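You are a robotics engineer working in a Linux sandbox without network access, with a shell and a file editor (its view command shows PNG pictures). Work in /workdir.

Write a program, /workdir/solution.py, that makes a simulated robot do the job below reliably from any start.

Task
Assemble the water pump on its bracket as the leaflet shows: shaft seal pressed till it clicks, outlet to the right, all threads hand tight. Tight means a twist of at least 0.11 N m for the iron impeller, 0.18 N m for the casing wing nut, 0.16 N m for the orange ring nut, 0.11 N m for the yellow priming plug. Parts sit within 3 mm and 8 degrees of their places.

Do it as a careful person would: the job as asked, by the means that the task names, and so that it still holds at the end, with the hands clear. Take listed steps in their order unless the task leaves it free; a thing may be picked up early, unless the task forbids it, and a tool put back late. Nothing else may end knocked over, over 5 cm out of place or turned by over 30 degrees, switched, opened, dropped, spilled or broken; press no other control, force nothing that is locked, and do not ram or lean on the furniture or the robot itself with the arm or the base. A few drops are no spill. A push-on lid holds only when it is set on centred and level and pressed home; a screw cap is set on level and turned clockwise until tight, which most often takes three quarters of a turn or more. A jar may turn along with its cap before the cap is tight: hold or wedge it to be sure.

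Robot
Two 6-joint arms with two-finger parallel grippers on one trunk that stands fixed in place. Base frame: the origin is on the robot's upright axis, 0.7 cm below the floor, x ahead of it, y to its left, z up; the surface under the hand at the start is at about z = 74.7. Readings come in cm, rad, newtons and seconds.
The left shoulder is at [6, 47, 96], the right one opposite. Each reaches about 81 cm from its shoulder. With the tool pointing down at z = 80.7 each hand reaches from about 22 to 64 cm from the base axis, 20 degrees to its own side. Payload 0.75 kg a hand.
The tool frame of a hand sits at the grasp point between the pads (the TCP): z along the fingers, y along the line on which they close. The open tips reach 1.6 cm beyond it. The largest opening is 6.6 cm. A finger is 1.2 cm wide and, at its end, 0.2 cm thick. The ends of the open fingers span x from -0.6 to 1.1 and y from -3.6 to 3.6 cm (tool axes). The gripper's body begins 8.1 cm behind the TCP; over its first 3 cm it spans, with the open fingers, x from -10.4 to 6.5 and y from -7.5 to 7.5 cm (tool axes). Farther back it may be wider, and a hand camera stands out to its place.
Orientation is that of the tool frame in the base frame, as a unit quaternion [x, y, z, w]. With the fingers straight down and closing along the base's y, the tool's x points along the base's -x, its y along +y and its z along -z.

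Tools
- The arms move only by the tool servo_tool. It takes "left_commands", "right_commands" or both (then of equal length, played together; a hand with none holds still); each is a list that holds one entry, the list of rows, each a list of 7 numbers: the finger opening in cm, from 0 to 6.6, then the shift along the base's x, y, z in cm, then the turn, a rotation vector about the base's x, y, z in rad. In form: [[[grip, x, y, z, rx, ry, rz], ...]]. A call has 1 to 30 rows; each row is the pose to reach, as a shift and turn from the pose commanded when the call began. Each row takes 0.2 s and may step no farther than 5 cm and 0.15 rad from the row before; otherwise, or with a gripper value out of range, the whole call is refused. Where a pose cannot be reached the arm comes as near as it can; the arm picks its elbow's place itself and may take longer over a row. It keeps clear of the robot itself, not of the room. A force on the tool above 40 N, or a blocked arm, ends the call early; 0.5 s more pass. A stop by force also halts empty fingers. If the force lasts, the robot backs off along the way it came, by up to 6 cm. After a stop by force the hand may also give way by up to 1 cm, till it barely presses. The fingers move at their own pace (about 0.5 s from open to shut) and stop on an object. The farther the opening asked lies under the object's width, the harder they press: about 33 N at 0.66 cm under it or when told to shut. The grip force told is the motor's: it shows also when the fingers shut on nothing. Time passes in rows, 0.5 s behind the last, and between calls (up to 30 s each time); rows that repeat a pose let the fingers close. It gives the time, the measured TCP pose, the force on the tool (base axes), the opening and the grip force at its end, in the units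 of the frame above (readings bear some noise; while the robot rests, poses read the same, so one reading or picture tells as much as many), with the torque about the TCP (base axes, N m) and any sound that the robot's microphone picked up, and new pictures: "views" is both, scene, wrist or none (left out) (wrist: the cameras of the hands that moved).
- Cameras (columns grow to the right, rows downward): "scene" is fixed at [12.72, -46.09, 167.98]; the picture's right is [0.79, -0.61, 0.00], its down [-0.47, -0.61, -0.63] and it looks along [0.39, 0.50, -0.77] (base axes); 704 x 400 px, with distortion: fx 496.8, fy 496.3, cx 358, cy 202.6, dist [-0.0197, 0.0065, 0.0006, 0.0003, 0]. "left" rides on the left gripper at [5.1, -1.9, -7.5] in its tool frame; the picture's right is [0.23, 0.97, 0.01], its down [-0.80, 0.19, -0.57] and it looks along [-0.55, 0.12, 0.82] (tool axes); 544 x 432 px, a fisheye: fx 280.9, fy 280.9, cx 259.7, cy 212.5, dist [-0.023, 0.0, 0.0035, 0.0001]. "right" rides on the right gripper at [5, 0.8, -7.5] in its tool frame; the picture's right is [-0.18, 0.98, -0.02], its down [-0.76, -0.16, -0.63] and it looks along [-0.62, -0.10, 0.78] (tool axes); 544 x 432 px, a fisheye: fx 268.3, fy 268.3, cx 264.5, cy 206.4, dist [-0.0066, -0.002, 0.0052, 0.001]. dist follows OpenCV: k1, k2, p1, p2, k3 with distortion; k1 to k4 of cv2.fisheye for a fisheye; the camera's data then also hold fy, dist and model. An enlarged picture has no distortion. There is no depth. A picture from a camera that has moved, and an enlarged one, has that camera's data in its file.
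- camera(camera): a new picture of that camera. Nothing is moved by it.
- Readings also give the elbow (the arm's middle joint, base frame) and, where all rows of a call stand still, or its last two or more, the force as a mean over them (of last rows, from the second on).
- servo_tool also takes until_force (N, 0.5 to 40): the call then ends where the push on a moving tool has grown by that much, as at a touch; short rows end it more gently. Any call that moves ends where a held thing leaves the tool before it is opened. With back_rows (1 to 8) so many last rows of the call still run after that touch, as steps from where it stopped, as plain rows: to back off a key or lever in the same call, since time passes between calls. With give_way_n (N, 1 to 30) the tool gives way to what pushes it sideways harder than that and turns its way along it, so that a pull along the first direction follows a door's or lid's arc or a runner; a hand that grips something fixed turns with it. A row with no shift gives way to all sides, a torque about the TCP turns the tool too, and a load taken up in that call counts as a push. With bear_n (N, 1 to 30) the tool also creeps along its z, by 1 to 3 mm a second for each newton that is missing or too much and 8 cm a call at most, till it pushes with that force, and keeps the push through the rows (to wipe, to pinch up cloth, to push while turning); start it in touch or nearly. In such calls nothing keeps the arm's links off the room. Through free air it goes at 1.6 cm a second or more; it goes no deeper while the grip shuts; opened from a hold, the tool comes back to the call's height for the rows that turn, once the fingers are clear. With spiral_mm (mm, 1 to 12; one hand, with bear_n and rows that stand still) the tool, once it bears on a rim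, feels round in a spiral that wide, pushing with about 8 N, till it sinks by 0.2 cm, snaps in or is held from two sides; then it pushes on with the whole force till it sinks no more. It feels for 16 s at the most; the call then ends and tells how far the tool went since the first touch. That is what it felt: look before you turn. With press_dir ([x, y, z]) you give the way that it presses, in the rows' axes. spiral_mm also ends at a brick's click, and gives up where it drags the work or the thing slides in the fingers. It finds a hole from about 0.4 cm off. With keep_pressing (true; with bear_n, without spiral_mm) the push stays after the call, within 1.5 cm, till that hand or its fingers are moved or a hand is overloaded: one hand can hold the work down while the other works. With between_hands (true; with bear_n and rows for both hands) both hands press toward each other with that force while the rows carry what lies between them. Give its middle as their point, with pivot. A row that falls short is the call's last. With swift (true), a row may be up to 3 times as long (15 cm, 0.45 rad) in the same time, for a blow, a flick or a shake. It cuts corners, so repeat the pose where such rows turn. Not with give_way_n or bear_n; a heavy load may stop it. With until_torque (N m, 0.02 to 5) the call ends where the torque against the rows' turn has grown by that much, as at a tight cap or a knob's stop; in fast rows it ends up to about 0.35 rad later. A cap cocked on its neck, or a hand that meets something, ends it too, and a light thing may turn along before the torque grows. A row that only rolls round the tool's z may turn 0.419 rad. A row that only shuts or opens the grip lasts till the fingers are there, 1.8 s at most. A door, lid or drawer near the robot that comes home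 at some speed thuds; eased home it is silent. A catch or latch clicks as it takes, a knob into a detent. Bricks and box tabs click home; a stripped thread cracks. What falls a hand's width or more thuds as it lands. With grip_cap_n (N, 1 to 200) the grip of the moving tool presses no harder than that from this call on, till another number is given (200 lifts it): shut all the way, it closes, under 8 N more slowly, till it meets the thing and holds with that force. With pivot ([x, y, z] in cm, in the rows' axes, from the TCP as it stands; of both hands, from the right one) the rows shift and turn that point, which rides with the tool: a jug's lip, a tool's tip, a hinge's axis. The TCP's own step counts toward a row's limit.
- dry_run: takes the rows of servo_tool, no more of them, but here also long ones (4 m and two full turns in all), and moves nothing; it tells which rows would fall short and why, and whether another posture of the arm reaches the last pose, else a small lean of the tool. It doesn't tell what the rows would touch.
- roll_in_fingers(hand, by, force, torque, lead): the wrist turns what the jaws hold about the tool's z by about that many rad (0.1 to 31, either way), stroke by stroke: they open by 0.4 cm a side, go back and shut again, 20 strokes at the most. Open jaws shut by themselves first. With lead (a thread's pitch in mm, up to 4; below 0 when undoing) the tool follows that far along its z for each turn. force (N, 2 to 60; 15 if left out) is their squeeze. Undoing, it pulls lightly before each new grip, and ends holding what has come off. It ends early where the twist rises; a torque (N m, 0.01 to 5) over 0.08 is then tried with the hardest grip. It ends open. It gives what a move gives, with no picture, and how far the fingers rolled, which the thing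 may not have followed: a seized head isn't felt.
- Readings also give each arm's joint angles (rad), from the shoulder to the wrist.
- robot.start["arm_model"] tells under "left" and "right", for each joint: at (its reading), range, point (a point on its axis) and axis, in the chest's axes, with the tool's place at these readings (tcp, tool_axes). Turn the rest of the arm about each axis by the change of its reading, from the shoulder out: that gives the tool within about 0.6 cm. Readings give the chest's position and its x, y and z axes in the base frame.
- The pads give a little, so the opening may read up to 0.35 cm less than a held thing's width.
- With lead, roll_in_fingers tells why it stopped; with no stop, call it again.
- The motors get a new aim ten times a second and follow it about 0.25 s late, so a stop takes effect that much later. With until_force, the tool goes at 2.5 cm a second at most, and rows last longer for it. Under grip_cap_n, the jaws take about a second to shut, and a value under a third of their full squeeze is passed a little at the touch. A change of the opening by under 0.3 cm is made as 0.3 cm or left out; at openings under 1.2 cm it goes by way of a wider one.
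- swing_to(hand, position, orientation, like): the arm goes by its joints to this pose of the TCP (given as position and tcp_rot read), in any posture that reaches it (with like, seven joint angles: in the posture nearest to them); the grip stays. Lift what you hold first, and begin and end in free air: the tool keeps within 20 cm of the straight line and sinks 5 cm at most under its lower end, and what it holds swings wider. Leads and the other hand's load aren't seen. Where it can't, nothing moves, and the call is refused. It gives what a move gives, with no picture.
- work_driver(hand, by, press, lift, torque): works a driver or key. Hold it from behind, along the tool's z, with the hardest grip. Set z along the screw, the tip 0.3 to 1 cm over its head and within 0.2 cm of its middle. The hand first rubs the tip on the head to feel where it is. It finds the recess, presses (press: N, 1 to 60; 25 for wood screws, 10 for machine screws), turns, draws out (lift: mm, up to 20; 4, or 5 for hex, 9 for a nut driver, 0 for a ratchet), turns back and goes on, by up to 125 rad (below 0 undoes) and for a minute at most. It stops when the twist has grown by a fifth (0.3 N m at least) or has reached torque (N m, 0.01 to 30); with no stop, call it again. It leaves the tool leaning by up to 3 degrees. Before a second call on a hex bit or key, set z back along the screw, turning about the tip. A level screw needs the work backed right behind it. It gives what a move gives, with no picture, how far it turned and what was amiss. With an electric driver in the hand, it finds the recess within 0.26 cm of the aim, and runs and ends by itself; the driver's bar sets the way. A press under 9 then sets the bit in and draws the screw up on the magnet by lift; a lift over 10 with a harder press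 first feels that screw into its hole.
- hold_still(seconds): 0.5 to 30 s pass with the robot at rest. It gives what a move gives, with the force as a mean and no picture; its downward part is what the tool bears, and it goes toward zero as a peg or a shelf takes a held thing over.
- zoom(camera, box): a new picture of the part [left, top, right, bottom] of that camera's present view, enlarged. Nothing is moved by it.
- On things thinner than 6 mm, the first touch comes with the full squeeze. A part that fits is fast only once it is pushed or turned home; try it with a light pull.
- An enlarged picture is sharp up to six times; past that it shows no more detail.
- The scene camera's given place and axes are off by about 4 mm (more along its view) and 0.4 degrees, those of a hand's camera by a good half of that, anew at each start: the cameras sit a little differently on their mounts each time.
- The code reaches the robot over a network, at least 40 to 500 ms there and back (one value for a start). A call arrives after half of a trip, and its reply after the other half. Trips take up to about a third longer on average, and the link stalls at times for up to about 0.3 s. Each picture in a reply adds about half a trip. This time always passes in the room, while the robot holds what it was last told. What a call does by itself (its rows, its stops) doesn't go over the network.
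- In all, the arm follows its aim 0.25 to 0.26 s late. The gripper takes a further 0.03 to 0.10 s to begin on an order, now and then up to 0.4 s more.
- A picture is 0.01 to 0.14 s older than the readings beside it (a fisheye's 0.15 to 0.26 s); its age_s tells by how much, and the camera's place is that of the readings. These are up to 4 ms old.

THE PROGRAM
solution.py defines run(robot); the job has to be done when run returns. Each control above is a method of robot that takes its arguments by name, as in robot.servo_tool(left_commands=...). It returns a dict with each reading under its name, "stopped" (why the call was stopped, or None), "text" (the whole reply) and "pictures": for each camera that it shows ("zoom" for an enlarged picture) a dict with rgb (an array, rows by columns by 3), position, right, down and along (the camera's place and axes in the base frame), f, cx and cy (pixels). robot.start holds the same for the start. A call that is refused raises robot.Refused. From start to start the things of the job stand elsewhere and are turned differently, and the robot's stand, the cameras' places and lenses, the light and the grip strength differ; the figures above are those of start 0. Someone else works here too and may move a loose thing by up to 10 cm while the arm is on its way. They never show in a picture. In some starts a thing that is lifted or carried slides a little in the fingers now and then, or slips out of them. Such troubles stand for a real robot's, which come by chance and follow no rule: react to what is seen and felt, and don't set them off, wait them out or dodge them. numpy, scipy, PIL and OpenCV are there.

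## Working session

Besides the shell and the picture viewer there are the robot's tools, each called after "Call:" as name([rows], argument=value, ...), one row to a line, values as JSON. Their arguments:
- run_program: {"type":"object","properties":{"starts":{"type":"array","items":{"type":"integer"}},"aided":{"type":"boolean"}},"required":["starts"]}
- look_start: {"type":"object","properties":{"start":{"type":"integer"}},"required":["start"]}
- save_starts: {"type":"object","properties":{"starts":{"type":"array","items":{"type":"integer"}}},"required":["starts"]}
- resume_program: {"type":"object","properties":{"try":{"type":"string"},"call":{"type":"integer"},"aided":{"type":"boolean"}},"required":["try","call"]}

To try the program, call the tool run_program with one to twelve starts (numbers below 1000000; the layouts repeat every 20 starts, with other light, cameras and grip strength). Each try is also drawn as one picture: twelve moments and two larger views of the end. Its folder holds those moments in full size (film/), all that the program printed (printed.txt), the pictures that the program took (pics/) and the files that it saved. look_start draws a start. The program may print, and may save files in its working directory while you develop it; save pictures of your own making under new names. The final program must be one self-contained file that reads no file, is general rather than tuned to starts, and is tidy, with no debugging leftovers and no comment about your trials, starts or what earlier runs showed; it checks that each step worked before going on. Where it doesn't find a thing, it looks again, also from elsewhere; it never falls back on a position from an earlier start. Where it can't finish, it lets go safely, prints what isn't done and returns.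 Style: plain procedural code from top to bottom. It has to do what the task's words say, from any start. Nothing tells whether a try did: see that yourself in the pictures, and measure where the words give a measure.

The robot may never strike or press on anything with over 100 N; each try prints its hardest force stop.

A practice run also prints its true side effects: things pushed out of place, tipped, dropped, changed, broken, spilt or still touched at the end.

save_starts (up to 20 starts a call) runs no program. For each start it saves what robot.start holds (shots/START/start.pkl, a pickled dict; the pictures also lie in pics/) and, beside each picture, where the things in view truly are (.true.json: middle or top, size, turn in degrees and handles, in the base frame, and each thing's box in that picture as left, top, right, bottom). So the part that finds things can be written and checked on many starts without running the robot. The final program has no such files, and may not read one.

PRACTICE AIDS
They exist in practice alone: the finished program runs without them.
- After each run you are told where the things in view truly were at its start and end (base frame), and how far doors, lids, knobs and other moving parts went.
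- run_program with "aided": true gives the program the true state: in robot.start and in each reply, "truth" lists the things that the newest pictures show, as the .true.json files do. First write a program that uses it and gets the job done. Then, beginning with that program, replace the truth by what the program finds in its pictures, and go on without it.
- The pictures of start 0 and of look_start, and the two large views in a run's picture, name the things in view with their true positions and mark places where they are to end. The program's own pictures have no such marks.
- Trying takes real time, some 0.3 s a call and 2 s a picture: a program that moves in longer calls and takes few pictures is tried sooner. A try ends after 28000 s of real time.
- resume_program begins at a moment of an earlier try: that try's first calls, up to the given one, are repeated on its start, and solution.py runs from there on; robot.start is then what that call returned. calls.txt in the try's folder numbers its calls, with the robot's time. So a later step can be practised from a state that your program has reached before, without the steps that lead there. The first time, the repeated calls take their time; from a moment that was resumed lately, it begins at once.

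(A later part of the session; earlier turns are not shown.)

```bash
cd /workdir/dev; ls; wc -l src/*; ./lg '024:*' 'SETBACK|SEATED|Error' | cut -c1-200 | head -250
```

```text
__pycache__
b
ba.py
build.sh
calls.py
cam.py
devtail.py
e1.py
e10.py
e11.py
e12.py
e2.py
e3.py
e4.py
e5.py
e6.py
e7.py
e8.py
e9.py
ed.py
fiterr.py
fiterr2.py
kin.py
lg
lib.py
m.png
m2.png
m3.png
mont.py
o0
o1
offline.py
p1.py
p2.py
p3.py
p4.py
par
sfm.py
sh.py
src
t.py
t1.py
t2.py
t3.py
t4.py
t5.py
t6.py
t7.py
t8.py
t9.py
t_br.py
t_cal.py
t_cal2.py
t_cov.py
t_det.py
t_f2.py
t_fing.py
t_gap.py
t_hull.py
t_p1.py
t_p2.py
t_p3.py
t_p4.py
t_plan.py
t_servo.py
t_servo2.py
t_servo3.py
t_show.py
t_st.py
t_tq.py
t_trim.py
trims.npy
tune.py
   255 src/10_geometry.py
   140 src/14_solids.py
    55 src/15_shapes.py
   247 src/20_motion.py
   155 src/25_fit.py
   161 src/30_calib.py
   188 src/35_find.py
   129 src/38_search.py
   131 src/40_plan.py
   231 src/45_handle.py
   109 src/50_screw.py
   206 src/60_job.py
  2007 total
== 024_start11
264 SEATED seal [-.9 .9 0 0 -.1 -.6] ([48.1, 7.6, 78.5], 166.0, 0)
307 SEATED shim [2.3 -.4 0 .4 .3 -.3] ([48.1, 7.6, 79.2], -167.0, 0)
430 SEATED impeller [.1 -.3 0 -.4 -.1 1.2] ([48.1, 7.6, 80.7], 22.0, 0)
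474 SEATED gasket [.5 -.1 0 3.1 -2.5 -.8] ([48.2, 7.3, 78.4], -120.0, 3)
492 SEATED gasket [-1.1 -.7 0 -1.1 -.1 .4] ([48.0, 7.7, 78.1], -122.0, 0)
542 SEATED diffuser [-.4 -.4 0 .6 -.7 1.3] ([48.1, 7.6, 80.5], 148.0, 0)
841 SETBACK the neck ring does not go on
1129 SETBACK the neck ring does not go on
1475 SETBACK the neck ring does not go on
1803 SETBACK the neck ring does not go on
1803 SETBACK SKIPPED neck ring
1932 SEATED casing [-.1 0 0 .7 .3 .3] ([47.0, 8.3, 81.7], 151.0, 0)
2103 SEATED wing nut 1 [-.7 .2 0 -.6 -.1 1.4] ([48.0, 13.5, 83.4], 146.0, 0)
2196 SETBACK the wing nut is not seen in the fingers
2618 SETBACK the wing nut 2 does not go on
2909 SETBACK the wing nut 2 does not go on
3212 SETBACK the wing nut 2 does not go on
3212 SETBACK SKIPPED wing nut 2
3355 SETBACK the wing nut 3 is not to be seen
3494 SETBACK the wing nut 3 is not to be seen
3633 SETBACK the wing nut 3 is not to be seen
== 024_start13
243 SEATED seal [-.2 1.5 0 -.2 -.1 -.2] ([55.4, -10.1, 77.1], 166.0, 0)
291 SEATED shim [-.2 .1 0 -.7 .2 .4] ([55.3, -10.0, 77.8], -122.0, 0)
443 SEATED impeller [.5 -.1 0 -.4 0 .5] ([55.4, -10.1, 79.2], -180.0, 0)
474 SETBACK the gasket has slipped out
627 SETBACK the right arm has not got to its goal: (right hand): F 40 N 
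785 SETBACK the right arm has not got to its goal: (right hand): F 40 N 
912 SETBACK the gasket is not to be seen
912 SETBACK SKIPPED gasket
1237 SETBACK the diffuser does not go on
1529 SETBACK the diffuser does not go on
1818 SETBACK the diffuser does not go on
2132 SETBACK the diffuser does not go on
2132 SETBACK SKIPPED diffuser
2192 SEATED neck ring [.4 -.2 0 3.7 -3.5 -7. ] ([55.8, -10.4, 79.3], None, None)
2192 SETBACK the neck ring does not sit in its place
2236 SEATED neck ring [.1 .1 0 1.6 3. -7.1] ([55.5, -9.8, 79.3], None, None)
2236 SETBACK the neck ring does not sit in its place
2259 SETBACK the neck ring is not seen in the fingers
2304 SEATED neck ring [-.3 -1.2 0 .9 -.6 -7.2] ([55.4, -10.2, 79.3], None, None)
2327 SETBACK the casing does not come up
2368 SETBACK the casing does not come up
2393 SETBACK the casing does not come up
2431 SETBACK the casing does not come up
2461 SETBACK the casing does not come up
2492 SETBACK the casing does not come up
2534 SETBACK the casing does not come up
2564 SETBACK the left arm has not got to its goal: (left hand): F 40 N 
2593 SETBACK the casing does not come up
2627 SETBACK the left arm has not got to its goal: (left hand): F 40 N 
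3107 SETBACK the casing does not go on
== 024_start15
399 SEATED seal [-.6 1. 0 -.8 .4 .2] ([54.5, 4.3, 78.4], 162.0, 0)
469 SEATED shim [2.9 -1.5 0 .5 .6 -.6] ([54.5, 4.4, 79.0], 175.0, 0)
662 SEATED impeller [-.2 -.2 0 -.2 .6 .6] ([54.5, 4.3, 80.4], 2.0, 0)
709 SEATED gasket [.1 -1.8 0 -2.6 -.6 3.1] ([54.3, 4.3, 78.2], -45.0, 3)
726 SEATED gasket [-.9 -.7 0 -.2 -.1 -.1] ([54.5, 4.3, 77.9], -44.0, 0)
772 SEATED diffuser [.1 -.5 0 .3 -.4 .7] ([54.5, 4.3, 80.2], 153.0, 0)
1108 SETBACK the neck ring does not go on
1110 SETBACK the left arm has not got to its goal: (left hand): F 40 N 
1264 SETBACK the neck ring is not seen in the fingers
1418 SETBACK the neck ring is not to be seen
1548 SETBACK the neck ring is not to be seen
1548 SETBACK SKIPPED neck ring
1609 SEATED casing [-.2 -.1 0 .4 -.3 .4] ([54.4, 3.1, 81.3], -96.0, 0)
1995 SEATED wing nut 1 [-.4 .2 0 -1.3 0 1.2] ([55.0, 9.9, 83.0], 50.0, 0)
1998 SETBACK the wing nut 2 is not where it was
2496 SEATED wing nut 2 [.1 .4 0 -.3 .7 .1] ([59.0, 1.1, 83.0], -147.0, 0)
2736 SEATED wing nut 3 [.6 .5 0 .1 .8 .5] ([49.3, 2.0, 83.0], 139.0, 0)
2845 SEATED washer [0 .1 0 .6 -1.2 1.3] ([54.0, -1.8, 82.4], -10.0, 0)
3062 SEATED plug [1.2 -.8 0 -.5 -.2 -.4] ([53.9, -1.9, 82.9], -118.0, 0)
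== 024_start16
243 SEATED seal [0 1.2 0 -.3 -.1 -.2] ([53.3, -10.7, 78.8], 127.0, 0)
294 SEATED shim [.2 -.7 0 .5 .1 .1] ([53.4, -10.7, 79.5], -77.0, 0)
314 SETBACK the left arm has not got to its goal: (left hand): the held thing left the tool
446 SETBACK the impeller is not where it was
775 SEATED impeller [-.1 -.2 0 -.4 0 .5] ([53.3, -10.7, 80.9], 39.0, 0)
828 SEATED gasket [2.5 1.5 0 .6 -1.4 2.5] ([53.4, -10.8, 78.6], 5.0, 3)
840 SEATED gasket [3.1 1.7 0 .7 -1.5 1.8] ([53.4, -10.8, 78.6], 5.0, 3)
861 SEATED gasket [3.2 2.4 0 .8 -1.6 1.6] ([53.4, -10.8, 78.6], 5.0, 3)
877 SEATED gasket [.6 .1 0 .1 .4 -.5] ([53.3, -10.6, 78.4], 5.0, 0)
982 SEATED diffuser [.2 -.3 0 .5 .2 .6] ([53.4, -10.6, 80.7], -28.0, 0)
1440 SETBACK the neck ring does not go on
1750 SETBACK the neck ring does not go on
1815 SEATED neck ring [-2.2 -1. 0 .8 -.1 -1. ] ([53.4, -10.6, 81.7], None, None)
1912 SETBACK the right arm has not got to its goal: (right hand): F 40 N 
1946 SETBACK the right arm has not got to its goal: (right hand): F 40 N 
1975 SETBACK the casing does not come up
2012 SETBACK the right arm has not got to its goal: (right hand): F 40 N 
2059 SETBACK the right arm has not got to its goal: (right hand): F 40 N 
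2095 SETBACK the right arm has not got to its goal: (right hand): F 40 N 
2128 SETBACK the right arm has not got to its goal: (right hand): F 40 N 
2184 SETBACK the casing does not come up
2210 SETBACK the right arm has not got to its goal: (right hand): F 40 N 
2236 SETBACK the casing does not come up
2268 SETBACK the right arm has not got to its goal: (right hand): F 40 N 
== 024_start17
309 SEATED seal [0 1.1 0 -.2 -.1 0 ] ([52.4, -2.7, 78.3], -127.0, 0)
311 SETBACK the shim is not where it was
464 SETBACK the fingers have missed the shim
524 SEATED shim [-.3 .1 0 -.4 .2 .4] ([52.4, -2.7, 79.0], -32.0, 0)
701 SEATED impeller [-.1 -.3 0 -.4 .2 .3] ([52.4, -2.7, 80.4], 27.0, 0)
749 SEATED gasket [-.1 -.4 0 -.4 -.1 .2] ([52.4, -2.7, 77.9], -134.0, 0)
800 SEATED diffuser [.3 -.3 0 .5 .1 1.2] ([52.5, -2.7, 80.2], 124.0, 0)
948 SEATED neck ring [0 0 0 1.1 1.1 -.6] ([52.5, -2.6, 81.2], None, None)
1019 SEATED casing [-.1 .1 0 .3 .3 .8] ([52.4, -4.0, 81.3], -96.0, 0)
1233 SEATED wing nut 1 [2.9 -4.4 0 -1.6 1.6 3.9] ([53.1, 2.9, 83.0], -24.0, 0)
1785 SEATED wing nut 2 [-.1 0 0 -.5 -.5 1.5] ([57.0, -6.1, 83.0], -61.0, 0)
2426 SEATED wing nut 3 [-.7 .2 0 .5 -.3 1.7] ([47.3, -5.0, 83.0], -11.0, 0)
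2467 SEATED washer [-.1 .1 0 .8 -.1 2.5] ([51.9, -8.8, 82.4], -61.0, 0)
2625 SETBACK the plug is not to be seen
2821 SETBACK the plug is not to be seen
== 024_start18
269 SEATED seal [1. 1. 0 -.2 0 -.4] ([49.9, -8.5, 77.5], -146.0, 0)
313 SEATED shim [.2 -1.1 0 0 -.3 -.2] ([49.8, -8.5, 78.1], -178.0, 0)
441 SEATED impeller [.2 -.3 0 -.4 .2 .6] ([49.9, -8.5, 79.5], -32.0, 0)
485 SEATED gasket [-2.6 -1.1 0 -.6 .8 1.9] ([49.8, -8.4, 77.2], -84.0, 3)
501 SEATED gasket [.1 -.3 0 .5 -.4 -.3] ([49.9, -8.5, 77.0], -85.0, 0)
550 SEATED diffuser [-.6 -.6 0 -.1 -.4 .9] ([49.8, -8.5, 79.4], 164.0, 0)
573 SETBACK the neck ring is not seen in the fingers
993 SETBACK the neck ring does not go on
1079 SEATED neck ring [.2 -.5 0 -.9 .1 -.5] ([49.7, -8.5, 80.4], None, None)
1142 SEATED casing [-.3 0 0 .2 -.7 .6] ([49.6, -9.8, 80.5], -103.0, 0)
1359 SEATED wing nut 1 [-.2 .5 0 -.8 -.2 .7] ([51.2, -2.9, 82.2], -151.0, 0)
1419 SETBACK the wing nut 2 is not on its thread
1742 SEATED wing nut 2 [-.5 -.3 0 0 .4 -.1] ([54.1, -12.4, 82.3], 169.0, 0)
1888 SEATED wing nut 3 [.4 .1 0 0 .4 1.2] ([44.3, -10.2, 82.2], -168.0, 0)
1956 SEATED washer [-.1 0 0 -.4 .4 1.7] ([48.4, -14.6, 81.6], -87.0, 0)
2105 SEATED plug [1.3 -.3 0 -.1 .7 -1.1] ([48.3, -14.7, 82.1], 117.0, 0)
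2147 SEATED valve [-.2 0 0 .3 .5 -.4] ([49.9, -8.5, 84.3], -137.0, 0)
2192 SEATED hose tail [-.1 -.2 0 .3 -.1 .7] ([49.9, -8.6, 86.4], -152.0, 0)
2484 SEATED ring nut [-.2 -.4 0 -.3 .2 .4] ([49.8, -8.5, 83.9], 110.0, 0)
== 024_start19
268 SEATED seal [-.3 .2 0 -.1 -.7 -.2] ([48.8, -11.1, 77.2], 119.0, 0)
287 SETBACK the right arm has not got to its goal: (right hand): the held thing left the tool
463 SEATED shim [.7 -1.9 0 .1 .2 -.2] ([48.7, -11.0, 77.8], 111.0, 180)
626 SEATED impeller [-.7 .7 0 -.1 .4 1.2] ([48.8, -11.1, 79.3], -116.0, 0)
667 SEATED gasket [1.4 2.7 0 .5 -.4 1.5] ([48.8, -11.1, 76.9], -132.0, 3)
680 SEATED gasket [.1 0 0 -.3 .5 -.3] ([48.7, -11.0, 76.7], -132.0, 0)
733 SEATED diffuser [.1 -.6 0 .6 .4 .6] ([48.8, -11.0, 79.1], -161.0, 0)
971 SEATED neck ring [-1.2 -1.6 0 .2 1.1 -1.4] ([48.8, -11.0, 80.1], None, None)
1035 SETBACK the casing does not come up
1102 SEATED casing [-.1 -.2 0 .3 -.1 .3] ([48.7, -12.4, 80.2], -97.0, 0)
1289 SEATED wing nut 1 [2.1 -2.3 0 -.3 -.1 .1] ([49.5, -5.3, 82.0], 90.0, 0)
1502 SEATED wing nut 2 [-1.5 -.2 0 -.7 .7 .9] ([53.4, -14.6, 82.0], 50.0, 0)
1515 SETBACK the wing nut 3 does not come up
1671 SETBACK the wing nut 3 does not come up
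1857 SEATED wing nut 3 [-.8 0 0 -.3 .2 1.1] ([43.4, -13.3, 82.0], 103.0, 0)
1925 SEATED washer [-.3 .2 0 0 .3 1.1] ([48.0, -17.4, 81.3], -61.0, 0)
2073 SEATED plug [1.5 -.3 0 .4 .6 -1.7] ([48.0, -17.4, 81.9], 86.0, 0)
2126 SEATED valve [.2 .3 0 -.4 -.2 -.3] ([48.7, -11.1, 84.0], -140.0, 0)
2177 SEATED hose tail [0 -.1 0 -.6 -.6 1. ] ([48.8, -11.3, 86.1], -118.0, 0)
2302 SEATED ring nut [-.3 -.5 0 -.1 -.3 1.4] ([48.8, -11.1, 83.6], -112.0, 0)
== 024_start3
316 SEATED seal [.8 1.1 0 -.1 .1 -.5] ([51.5, -19.1, 78.4], 15.0, 0)
365 SEATED shim [0 -.6 0 .2 -.3 .1] ([51.5, -19.1, 79.0], -71.0, 0)
527 SEATED impeller [0 -.2 0 -.4 .2 .7] ([51.5, -19.1, 80.4], 172.0, 0)
579 SEATED gasket [-.4 .1 0 -.2 0 -.1] ([51.5, -19.1, 77.9], -54.0, 0)
685 SEATED diffuser [.2 -.4 0 0 -.1 .6] ([51.5, -19.1, 80.2], 63.0, 0)
789 SEATED neck ring [1.3 -1.4 0 .4 1.1 -.8] ([51.5, -19.0, 81.2], None, None)
810 SETBACK the right arm has not got to its goal: (right hand): F 40 N 
902 SEATED casing [.3 .1 0 .5 .4 -.4] ([51.5, -20.3, 81.3], -92.0, 0)
1068 SEATED wing nut 1 [.6 .4 0 -.5 -.9 .9] ([51.7, -13.5, 83.0], -108.0, 0)
1229 SEATED wing nut 2 [.3 .2 0 -.3 .4 .4] ([56.3, -22.1, 83.0], -108.0, 0)
1385 SETBACK the wing nut 3 is not to be seen
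1553 SETBACK the wing nut 3 is not to be seen
1701 SETBACK the wing nut 3 is not to be seen
1849 SETBACK the wing nut 3 is not to be seen
1849 SETBACK SKIPPED wing nut 3
1897 SEATED washer [-.1 -.2 0 0 .6 1. ] ([51.3, -25.2, 82.4], -43.0, 0)
2238 SEATED plug [.1 1.4 0 .1 0 -.6] ([51.2, -25.3, 82.9], 50.0, 0)
2286 SEATED valve [0 .3 0 .6 -.7 -.2] ([51.6, -19.2, 85.0], -92.0, 0)
2342 SEATED hose tail [-.1 -.1 0 .8 -.7 .8] ([51.7, -19.2, 87.0], 109.0, 0)
2345 SETBACK the ring nut is not where it was
2355 SETBACK the ring nut is not where it was
2365 SETBACK the ring nut is not where it was
2375 SETBACK the ring nut is not where it was
2375 SETBACK SKIPPED ring nut
2388 IndexError: list index out of range
== 024_start6
267 SEATED seal [0 1.4 0 -.4 -.1 -.1] ([49.8, -6.6, 76.9], 176.0, 0)
318 SEATED shim [.4 -.4 0 .4 -.3 .2] ([49.9, -6.6, 77.6], -157.0, 0)
627 SEATED impeller [-.3 -.1 0 -.4 0 .4] ([49.8, -6.6, 79.0], -167.0, 0)
674 SEATED gasket [-1.7 2.5 0 1.1 1.1 2.7] ([50.0, -6.4, 76.8], 4.0, 3)
688 SEATED gasket [-1.6 2.4 0 1. 1.1 2.3] ([50.0, -6.4, 76.8], 4.0, 3)
706 SEATED gasket [-1.9 2.6 0 1. 1.1 2.2] ([50.0, -6.4, 76.8], 4.0, 3)
725 SEATED gasket [-2.2 2.6 0 1. 1.1 2. ] ([50.0, -6.4, 76.8], 4.0, 3)
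737 SEATED gasket [-1.8 2.2 0 1. 1.2 2.1] ([50.0, -6.4, 76.8], 4.0, 3)
754 SEATED gasket [-1.6 2.4 0 .5 .7 2. ] ([49.9, -6.5, 76.7], 4.0, 3)
774 SEATED gasket [.2 .1 0 -.4 -.2 .5] ([49.8, -6.6, 76.5], 1.0, 0)
827 SEATED diffuser [.7 -.1 0 .5 .4 1.2] ([49.9, -6.5, 78.9], 138.0, 0)
1104 SETBACK the neck ring does not go on
1384 SETBACK the neck ring does not go on
1735 SETBACK the neck ring does not go on
1762 SETBACK the neck ring does not come up
1762 SETBACK SKIPPED neck ring
1842 SEATED casing [-.1 -.1 0 -.2 -.1 .6] ([49.7, -7.8, 80.0], -95.0, 0)
2103 SEATED wing nut 1 [-.4 .1 0 0 1. 1.2] ([50.2, -.7, 81.8], -73.0, 0)
2305 SEATED wing nut 2 [-.5 .1 0 -.2 .4 1.2] ([54.7, -9.8, 81.8], 170.0, 0)
2452 SETBACK the wing nut 3 is not to be seen
2602 SETBACK the wing nut 3 is not to be seen
2751 SETBACK the wing nut 3 is not to be seen
2899 SETBACK the wing nut 3 is not to be seen
2899 SETBACK SKIPPED wing nut 3
2989 SEATED washer [-.4 -.3 0 -1.2 -.8 2.4] ([49.2, -12.9, 81.1], -61.0, 0)
3205 SEATED plug [-.1 -1.1 0 .1 -.2 -.8] ([49.3, -12.9, 81.7], 50.0, 0)
3243 SEATED valve [0 .3 0 -.6 .2 .1] ([49.8, -6.5, 83.9], -145.0, 0)
3293 SEATED hose tail [-.1 0 0 -.2 .8 1.1] ([49.9, -6.5, 86.0], -134.0, 0)
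3452 SEATED ring nut [.1 -.7 0 -.3 .1 1.1] ([49.8, -6.5, 83.5], -82.0, 0)
== 024_start8
258 SEATED seal [-.2 .3 0 .1 -.3 -.4] ([52.4, -.6, 78.2], -8.0, 0)
297 SEATED shim [0 0 0 .6 .7 -.2] ([52.4, -.5, 78.9], -157.0, 0)
475 SEATED impeller [-.3 -.3 0 -.1 .5 .3] ([52.4, -.6, 80.3], 41.0, 0)
503 SETBACK the gasket has slipped out
636 SEATED gasket [-.9 3.4 0 2.7 1. 2.8] ([52.7, -.5, 78.1], -131.0, 3)
655 SEATED gasket [-1.5 -1.5 0 2.9 .2 -.8] ([52.7, -.5, 78.1], -131.0, 3)
675 SEATED gasket [-.2 2.4 0 -.3 -.5 1.4] ([52.4, -.6, 77.8], -130.0, 0)
689 SEATED gasket [.3 -.2 0 .2 .6 -.3] ([52.4, -.5, 77.8], -130.0, 0)
749 SEATED diffuser [0 -.6 0 .4 -.5 1. ] ([52.4, -.6, 80.2], 3.0, 0)
1061 SEATED neck ring [-.4 -.2 0 .3 -.9 -.7] ([52.4, -.6, 81.2], None, None)
1165 SEATED casing [0 0 0 0 -.1 .8] ([52.3, -1.8, 81.3], -96.0, 0)
1351 SEATED wing nut 1 [.4 -.2 0 -.3 .5 1.1] ([53.0, 5.2, 83.1], -172.0, 0)
1762 SEATED wing nut 2 [-3. .8 0 -.5 .5 .6] ([57.1, -4.0, 83.1], -37.0, 0)
1983 SEATED wing nut 3 [-5.5 -12.3 0 .1 -.7 .4] ([47.1, -2.9, 83.1], 23.0, 0)
2030 SEATED washer [-.1 0 0 .3 .3 1.4] ([51.8, -6.9, 82.4], -95.0, 0)
2300 SEATED plug [.4 -2.1 0 1.8 -.4 -1.3] ([51.7, -7.0, 83.0], 99.0, 0)
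2338 SEATED valve [-.1 -.1 0 -.3 .1 -.3] ([52.4, -.6, 85.2], 5.0, 0)
2386 SEATED hose tail [-.1 -.1 0 .1 -.4 .9] ([52.5, -.7, 87.2], 20.0, 0)
2530 SEATED ring nut [-.9 -.1 0 -.1 .2 .9] ([52.4, -.6, 84.8], 134.0, 0)
```

```bash
cd /workdir/dev; cat src/10_geometry.py src/15_shapes.py
```

```text
"""Assemble the water pump on its bracket with two arms and their hand cameras.

Lengths are in cm, angles in rad, and a pose is a 4 x 4 matrix in the base frame.
"""
from collections import namedtuple
from functools import cache, lru_cache, reduce
from operator import itemgetter

import cv2
import numpy as np
from numpy.linalg import inv, norm
from scipy import ndimage, sparse
from scipy.sparse.csgraph import connected_components
from scipy.spatial import ConvexHull, KDTree
from scipy.spatial.transform import Rotation

cv2.setNumThreads(1)

HANDS = ("left", "right")
OTHER = {"left": "right", "right": "left"}
UP = np.array([0.0, 0.0, 1.0])

LINK = {}    # the robot, its latest readings and the sounds that it has heard
ARM = {}     # per hand: calibration, commanded pose and grip
ROOM = {"size": 1.0}    # size of the kit, bench height, obstacles
BODY = {}    # per thing: its kind, its pose, the hand that holds it and whether it is mounted


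class Setback(Exception):
    """A step has not worked out."""


# ---------------------------------------------------------------- geometry

def frame(turn=(0, 0, 0), shift=(0, 0, 0)):
    """Pose(s) from rotation vector(s) and shift(s)."""
    turn, shift = np.broadcast_arrays(np.asarray(turn, float), np.asarray(shift, float))
    pose = np.zeros(turn.shape[:-1] + (4, 4))
    matrix = Rotation.from_rotvec(turn.reshape(-1, 3).copy()).as_matrix()
    pose[..., :3, :3] = matrix.reshape(turn.shape + (3,))
    pose[..., :3, 3] = shift
    pose[..., 3, 3] = 1
    return pose


def spin(axis, angle):
    """Pose(s) turned about the x (0), y (1) or z (2) axis."""
    angle = np.asarray(angle, float)
    i, j = (axis + 1) % 3, (axis + 2) % 3
    pose = np.zeros(angle.shape + (4, 4)) + np.eye(4)
    pose[..., i, i] = pose[..., j, j] = np.cos(angle)
    pose[..., j, i] = np.sin(angle)
    pose[..., i, j] = -np.sin(angle)
    return pose


def shifted(pose, shift):
    return frame(shift=shift) @ pose


def turned(pose, point, angle):
    """The pose turned about the upright line through the point."""
    return frame(np.multiply.outer(angle, UP), point) @ frame(shift=-point) @ pose


def nudged(pose, twist):
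    """The pose turned about its own origin by twist[:3] and shifted by twist[3:]."""
    twist = np.asarray(twist, float)
    result = frame(twist[..., :3]) @ pose
    result[..., :3, 3] = pose[..., :3, 3] + twist[..., 3:]
    return result


def twist_between(start, end):
    """The twist that nudges start into end."""
    turn = end[..., :3, :3] @ np.swapaxes(start[..., :3, :3], -1, -2)
    return np.concatenate([Rotation.from_matrix(turn).as_rotvec(), end[..., :3, 3] - start[..., :3, 3]], -1)


def carry_points(pose, points):
    return np.asarray(points, float) @ np.swapaxes(pose[..., :3, :3], -1, -2) + (
        pose[:3, 3] if pose.ndim == 2 else pose[..., None, :3, 3])


def unit(vectors):
    return vectors / (norm(vectors, axis=-1, keepdims=True) + 1e-12)


def wrapped(angle, period=2 * np.pi):
    return (angle + period / 2) % period - period / 2


def yaw_of(pose):
    return np.arctan2(pose[..., 1, 0], pose[..., 0, 0])


def tilt_of(pose):
    return np.arccos(np.clip(pose[..., 2, 2], -1, 1))


def combinations(*values):
    """Every combination of the values, as one flat array for each."""
    return [grid.ravel() for grid in np.meshgrid(*values, indexing="ij")]


# ---------------------------------------------------------------- arms

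UPPER_ARM, FOREARM, TOOL_LENGTH, ELBOW_CRANK = 30.585, 30.0, 19.98, 0.196
FULL_OPEN = 6.6
PLATFORM = np.array([19.5, 85.0])    # x of the front and z of the top of what the arms stand on


def forward(hand, joints):
    """Tool pose(s) for six joint angles, counted alike for both arms."""
    waist, shoulder, elbow, twist, pitch, roll = np.moveaxis(np.asarray(joints, float), -1, 0)
    return (frame(shift=ARM[hand]["shoulder"]) @ spin(2, waist) @ spin(1, shoulder + ELBOW_CRANK)
            @ frame(shift=UP * UPPER_ARM) @ spin(1, elbow - ELBOW_CRANK) @ frame(shift=UP * FOREARM)
            @ spin(2, twist) @ spin(1, pitch) @ spin(2, roll) @ frame(shift=UP * TOOL_LENGTH))


def wrist_offset(hand, tool):
    return tool[..., :3, 3] - TOOL_LENGTH * tool[..., :3, 2] - ARM[hand]["shoulder"]


def inverse(hand, tool):
    """Joint angles for tool pose(s); the arm is stretched where the pose is too far."""
    wrist = wrist_offset(hand, tool)
    cosine = (np.sum(wrist ** 2, -1) - UPPER_ARM ** 2 - FOREARM ** 2) / (2 * UPPER_ARM * FOREARM)
    bend = np.arccos(np.clip(cosine, -1, 1))
    waist = np.arctan2(wrist[..., 1], wrist[..., 0])
    lift = (np.arctan2(norm(wrist[..., :2], axis=-1), wrist[..., 2])
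            - np.arctan2(FOREARM * np.sin(bend), UPPER_ARM + FOREARM * np.cos(bend)))
    rest = spin(1, -lift - bend) @ spin(2, -waist) @ tool
    return np.stack([waist, lift - ELBOW_CRANK, bend + ELBOW_CRANK,
                     np.arctan2(rest[..., 1, 2], rest[..., 0, 2]), tilt_of(rest),
                     np.arctan2(rest[..., 2, 1], -rest[..., 2, 0])], -1)


def heading(hand, point):
    """Direction from the shoulder to the point(s), seen from above."""
    offset = np.asarray(point)[..., :2] - ARM[hand]["shoulder"][:2]
    return np.arctan2(offset[..., 1], offset[..., 0])


def leaning(point, direction, lean, roll=0.0):
    """Tool pose(s) at the point with the fingers leaning from straight down toward the direction."""
    return frame(shift=point) @ spin(2, direction) @ spin(1, np.pi - np.asarray(lean)) @ spin(2, roll)


def command(name, **arguments):
    reply = getattr(LINK["robot"], name)(**arguments)
    if "left_position" in reply:
        LINK["readings"] = reply
    LINK["heard"] += str(reply.get("heard") or "")
    return reply


def read_pose(hand):
    """The tool pose as the motors tell it."""
    readings = LINK["readings"]
    return frame(Rotation.from_quat(readings[hand + "_tcp_rot"]).as_rotvec(), readings[hand + "_position"])


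def gap_of(hand):
    return LINK["readings"][hand + "_finger_gap"]


def with_offsets(hand, pose, offsets):
    joints = inverse(hand, pose)
    return forward(hand, joints + offsets) @ inv(forward(hand, joints)) @ pose


def tool_pose(hand):
    """Where the tool truly is."""
    return ARM[hand]["base"] @ with_offsets(hand, read_pose(hand), ARM[hand]["offsets"])


def as_read(hand, pose):
    """What the motors read when the tool truly is at the pose(s)."""
    return with_offsets(hand, inv(ARM[hand]["base"]) @ pose, -ARM[hand]["offsets"])


def begin(robot):
    start = robot.start
    LINK.update(robot=robot, readings=start, heard="")
    for hand in HANDS:
        lens = {key: value for key, value in start["pictures"][hand].items() if key != "rgb"}
        ARM[hand] = dict(shoulder=np.add(start["chest position"], start["arm_model"][hand]["point"][1]),
                         offsets=np.zeros(6), base=np.eye(4), slack=np.zeros(6), grip=FULL_OPEN, lens=lens,
                         size=start["pictures"][hand]["rgb"].shape[1::-1],
                         mount=inv(read_pose(hand)) @ given_pose(lens), cast=0)
        ARM[hand]["aim"] = forward(hand, joints_now(hand) - sag_of(joints_now(hand)))


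# ---------------------------------------------------------------- cameras

def given_pose(picture):
    axes = np.column_stack([picture["right"], picture["down"], picture["along"]])
    return frame(Rotation.from_matrix(axes).as_rotvec(), picture["position"])


def fisheye_gain(view, angle):
    return 1 + sum(k * angle ** (2 * n + 2) for n, k in enumerate(view["dist"]))


def project(view, points):
    """Pixels of base-frame points in a hand picture or an enlarged one."""
    local = carry_points(inv(view["pose"]), points)
    if view.get("model") == "fisheye":
        radius = norm(local[..., :2], axis=-1, keepdims=True) + 1e-9
        angle = np.arctan2(radius, local[..., 2:])
        flat = local[..., :2] / radius * angle * fisheye_gain(view, np.minimum(angle, 1.3))
    else:
        flat = local[..., :2] / np.maximum(local[..., 2:], 1e-3)
    return flat * [view["f"], view.get("fy", view["f"])] + [view["cx"], view["cy"]]


def lens_rays(view, pixels):
    """Unit rays through the pixels, in the camera's own axes."""
    flat = (np.asarray(pixels, float) - [view["cx"], view["cy"]]) / [view["f"], view.get("fy", view["f"])]
    radius = norm(flat, axis=-1, keepdims=True) + 1e-9
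    angle = np.arctan(radius)
    if view.get("model") == "fisheye":
        for _ in range(6):
            angle = radius / fisheye_gain(view, angle)
    return np.concatenate([flat / radius * np.sin(angle), np.cos(angle)], -1)


def camera_now(hand):
    return dict(ARM[hand]["lens"], pose=tool_pose(hand) @ ARM[hand]["mount"])


def as_view(camera, picture):
    """A picture with its camera's true pose and the state of both grippers."""
    view = dict(picture, camera=camera, grippers={hand: (tool_pose(hand), gap_of(hand)) for hand in HANDS})
    if camera in HANDS:
        view.update(pose=camera_now(camera)["pose"], read=read_pose(camera))
    else:
        view.update(pose=given_pose(picture))
    return view


def snapshot(hand):
    return as_view(hand, command("camera", camera=hand)["pictures"][hand])


def close_up(hand, points, margin=0.5):
    """An enlarged picture that holds the points and a margin around them."""
    spots = np.reshape(points, (-1, 1, 3)) + margin * np.vstack([np.eye(3), -np.eye(3)])
    size = np.array(ARM[hand]["size"])
    pixels = np.clip(project(camera_now(hand), spots.reshape(-1, 3)), 0, size)
    half = np.clip(np.ptp(pixels, axis=0).max() / 2, 40, size.min() / 2)
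    middle = np.clip((pixels.min(0) + pixels.max(0)) / 2, half, size - half)
    box = [int(value) for value in np.r_[middle - half, middle + half]]
    return as_view(hand, command("zoom", camera=hand, box=box)["pictures"]["zoom"])


# ---------------------------------------------------------------- the gripper and the kit

ORDER = ["seal", "shim", "impeller", "gasket", "diffuser", "neck ring", "casing", "wing nut 1", "wing nut 2", "wing nut 3",
         "washer", "plug", "valve", "hose tail", "ring nut"]
STUD_ANGLES = np.radians([90, -30, -150])
STUD_CIRCLE = 5.8
PORT = np.array([0, -6.35, 4.28])
QUARTER = np.pi / 2
DROOP = 2.2    # how far the gasket hangs down when it is held by its wall
WINGED = ("wing nut", "plug")
TIP = np.array([0.35, 0.05, 1.5])    # middle of the fingers' ends in the tool frame


def ring(inner, outer, height, bevel):
    return lathe([inner + bevel, 0, outer - bevel, 0, outer, bevel, outer, height - bevel,
                  outer - bevel, height, inner + bevel, height, inner, height - bevel, inner, bevel])


SHAPES = {
    "finger": [loft((0, -0.505, 0.505, -0.01, 0.15), (-4.6, -2.105, 1.405, 0.45, 2.2)),
               loft((-4.6, -2.1, 1.4, 0.45, 2.2), (-6.5, -3, 2.5, 0.8, 2.6), (-9, -2.5, 1.7, 1.0, 2.7))],
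    "gripper": [loft((-7.3, -2.3, 1.9, -7.6, 7.6), (-10.2, -4.1, 1.9, -7.6, 7.6)),
                loft((-10, -4, 2.2, -2.8, 2.8), (-21, -3.5, 3, -3.2, 3.2)),
                loft((-9.4, -11, -9.5, -2.8, 2.8), (-12, -11.8, -3, -2.8, 2.8), (-14, -8.5, -3, -2.8, 2.8)),
                loft((-7, 4.8, 6.4, -3, 3), (-9.4, 1.5, 6.4, -3, 3))],
    "bracket": [lathe([0, -2.75, 4, -2.75, 4, -0.77, 5.5, -0.77, 5.5, 0, 4.5, 0, 4.5, 0.3, 4.4, 0.4, 4.3, 0.4, 4.2, 0.3,
                       4.2, 0, 0.59, 0, 0.59, 2.35, 0.46, 2.5, 0, 2.5]),
                *around(STUD_ANGLES, lathe([0, -0.77, 0.88, -0.77, 0.88, -0.01, 0.29, -0.01, 0.29, 5.8, 0.175, 6, 0, 6],
                                           (STUD_CIRCLE, 0, 0))),
                prism([-7.25, -3.3, 7.25, -3.3, 7.25, -2.75, -7.25, -2.75], 7.25)],
    "seal": [lathe([0.62, 0, 1.25, 0, 1.25, 0.32, 1.12, 0.32, 1.12, 0.87, 1.22, 0.87, 1.22, 1.16, 0.62, 1.16])],
    "shim": [ring(0.615, 1.115, 0.2, 0.042)],
    "impeller": [lathe([0.62, 0, 3.35, 0, 3.35, 0.3, 0.96, 0.3, 0.96, 2.43, 0.81, 2.58, 0, 2.58, 0, 1.4, 0.62, 1.4])],
    "gasket": [ring(4.55, 5.22, 0.28, 0.05)],
    "diffuser": [lathe([3.7, 0, 4.14, 0, 4.14, 3, 3.94, 3.2, 1.52, 3.2, 1.52, 4.87, 1.42, 4.97, 1.19, 4.97, 1.19, 2.9,
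                        3.7, 2.9])],
    "neck ring": [ring(1.6, 2.24, 0.64, 0.06)],
    "casing": [lathe([4.55, 0, 5.2, 0, 5.2, 0.43, 4.92, 0.7, 4.92, 3.64, 4.53, 4.13, 2, 4.13, 2, 6.6, 1.92, 6.73,
                      1.58, 6.73, 1.58, 3.75, 4.55, 3.6]),
               *around(STUD_ANGLES, lathe([0.33, 0, 0.765, 0, 0.765, 4.3, 0.48, 4.3, 0.33, 4.15], (STUD_CIRCLE, 0, 0))),
               lathe([0.8, 4.6, 1.24, 4.6, 1.24, 9.04, 0.8, 9.04], (0, 0, 1.79), (QUARTER, 0, 0)),
               lathe([0.685, -1.6, 1.107, -2, 1.107, 0, 0.685, 0], PORT)],
    "wing nut": [lathe([0.315, 0, 0.67, 0, 0.562, 0.865, 0.315, 0.865]),
                 *around([0, np.pi], prism([0.45, 0.16, 0.67, 0.16, 1.42, 0.78, 1.435, 1.28, 1.325, 1.5, 0.71, 1.5,
                                            0.45, 0.865], 0.124))],
    "washer": [ring(0.68, 1.1, 0.25, 0.045)],
    "plug": [lathe([0, 0, 0.535, 0, 0.655, 0.12, 0.655, 1.08, 1.125, 1.08, 1.125, 1.48, 0, 1.48]),
             prism([-1.09, 1.48, 1.09, 1.48, 1.09, 2.85, -1.09, 2.85], 0.25)],
    "valve": [lathe([0, 0, 1.35, 0, 1.5, 0.15, 1.5, 0.72, 1.98, 0.72, 1.98, 1.02, 0.79, 1.02, 0.79, 2.12, 0.645, 2.27,
                     0, 2.27])],
    "hose tail": [lathe([0.85, 0, 1.97, 0, 1.97, 0.355, 1.2, 0.355, 1.2, 4.2, 1.055, 4.38, 0.85, 4.38])],
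    "ring nut": [lathe([2.05, 0, 2.58, 0, 2.58, 1.92, 2.39, 2.1, 1.27, 2.1, 1.27, 1.72, 2.05, 1.72])],
}
```

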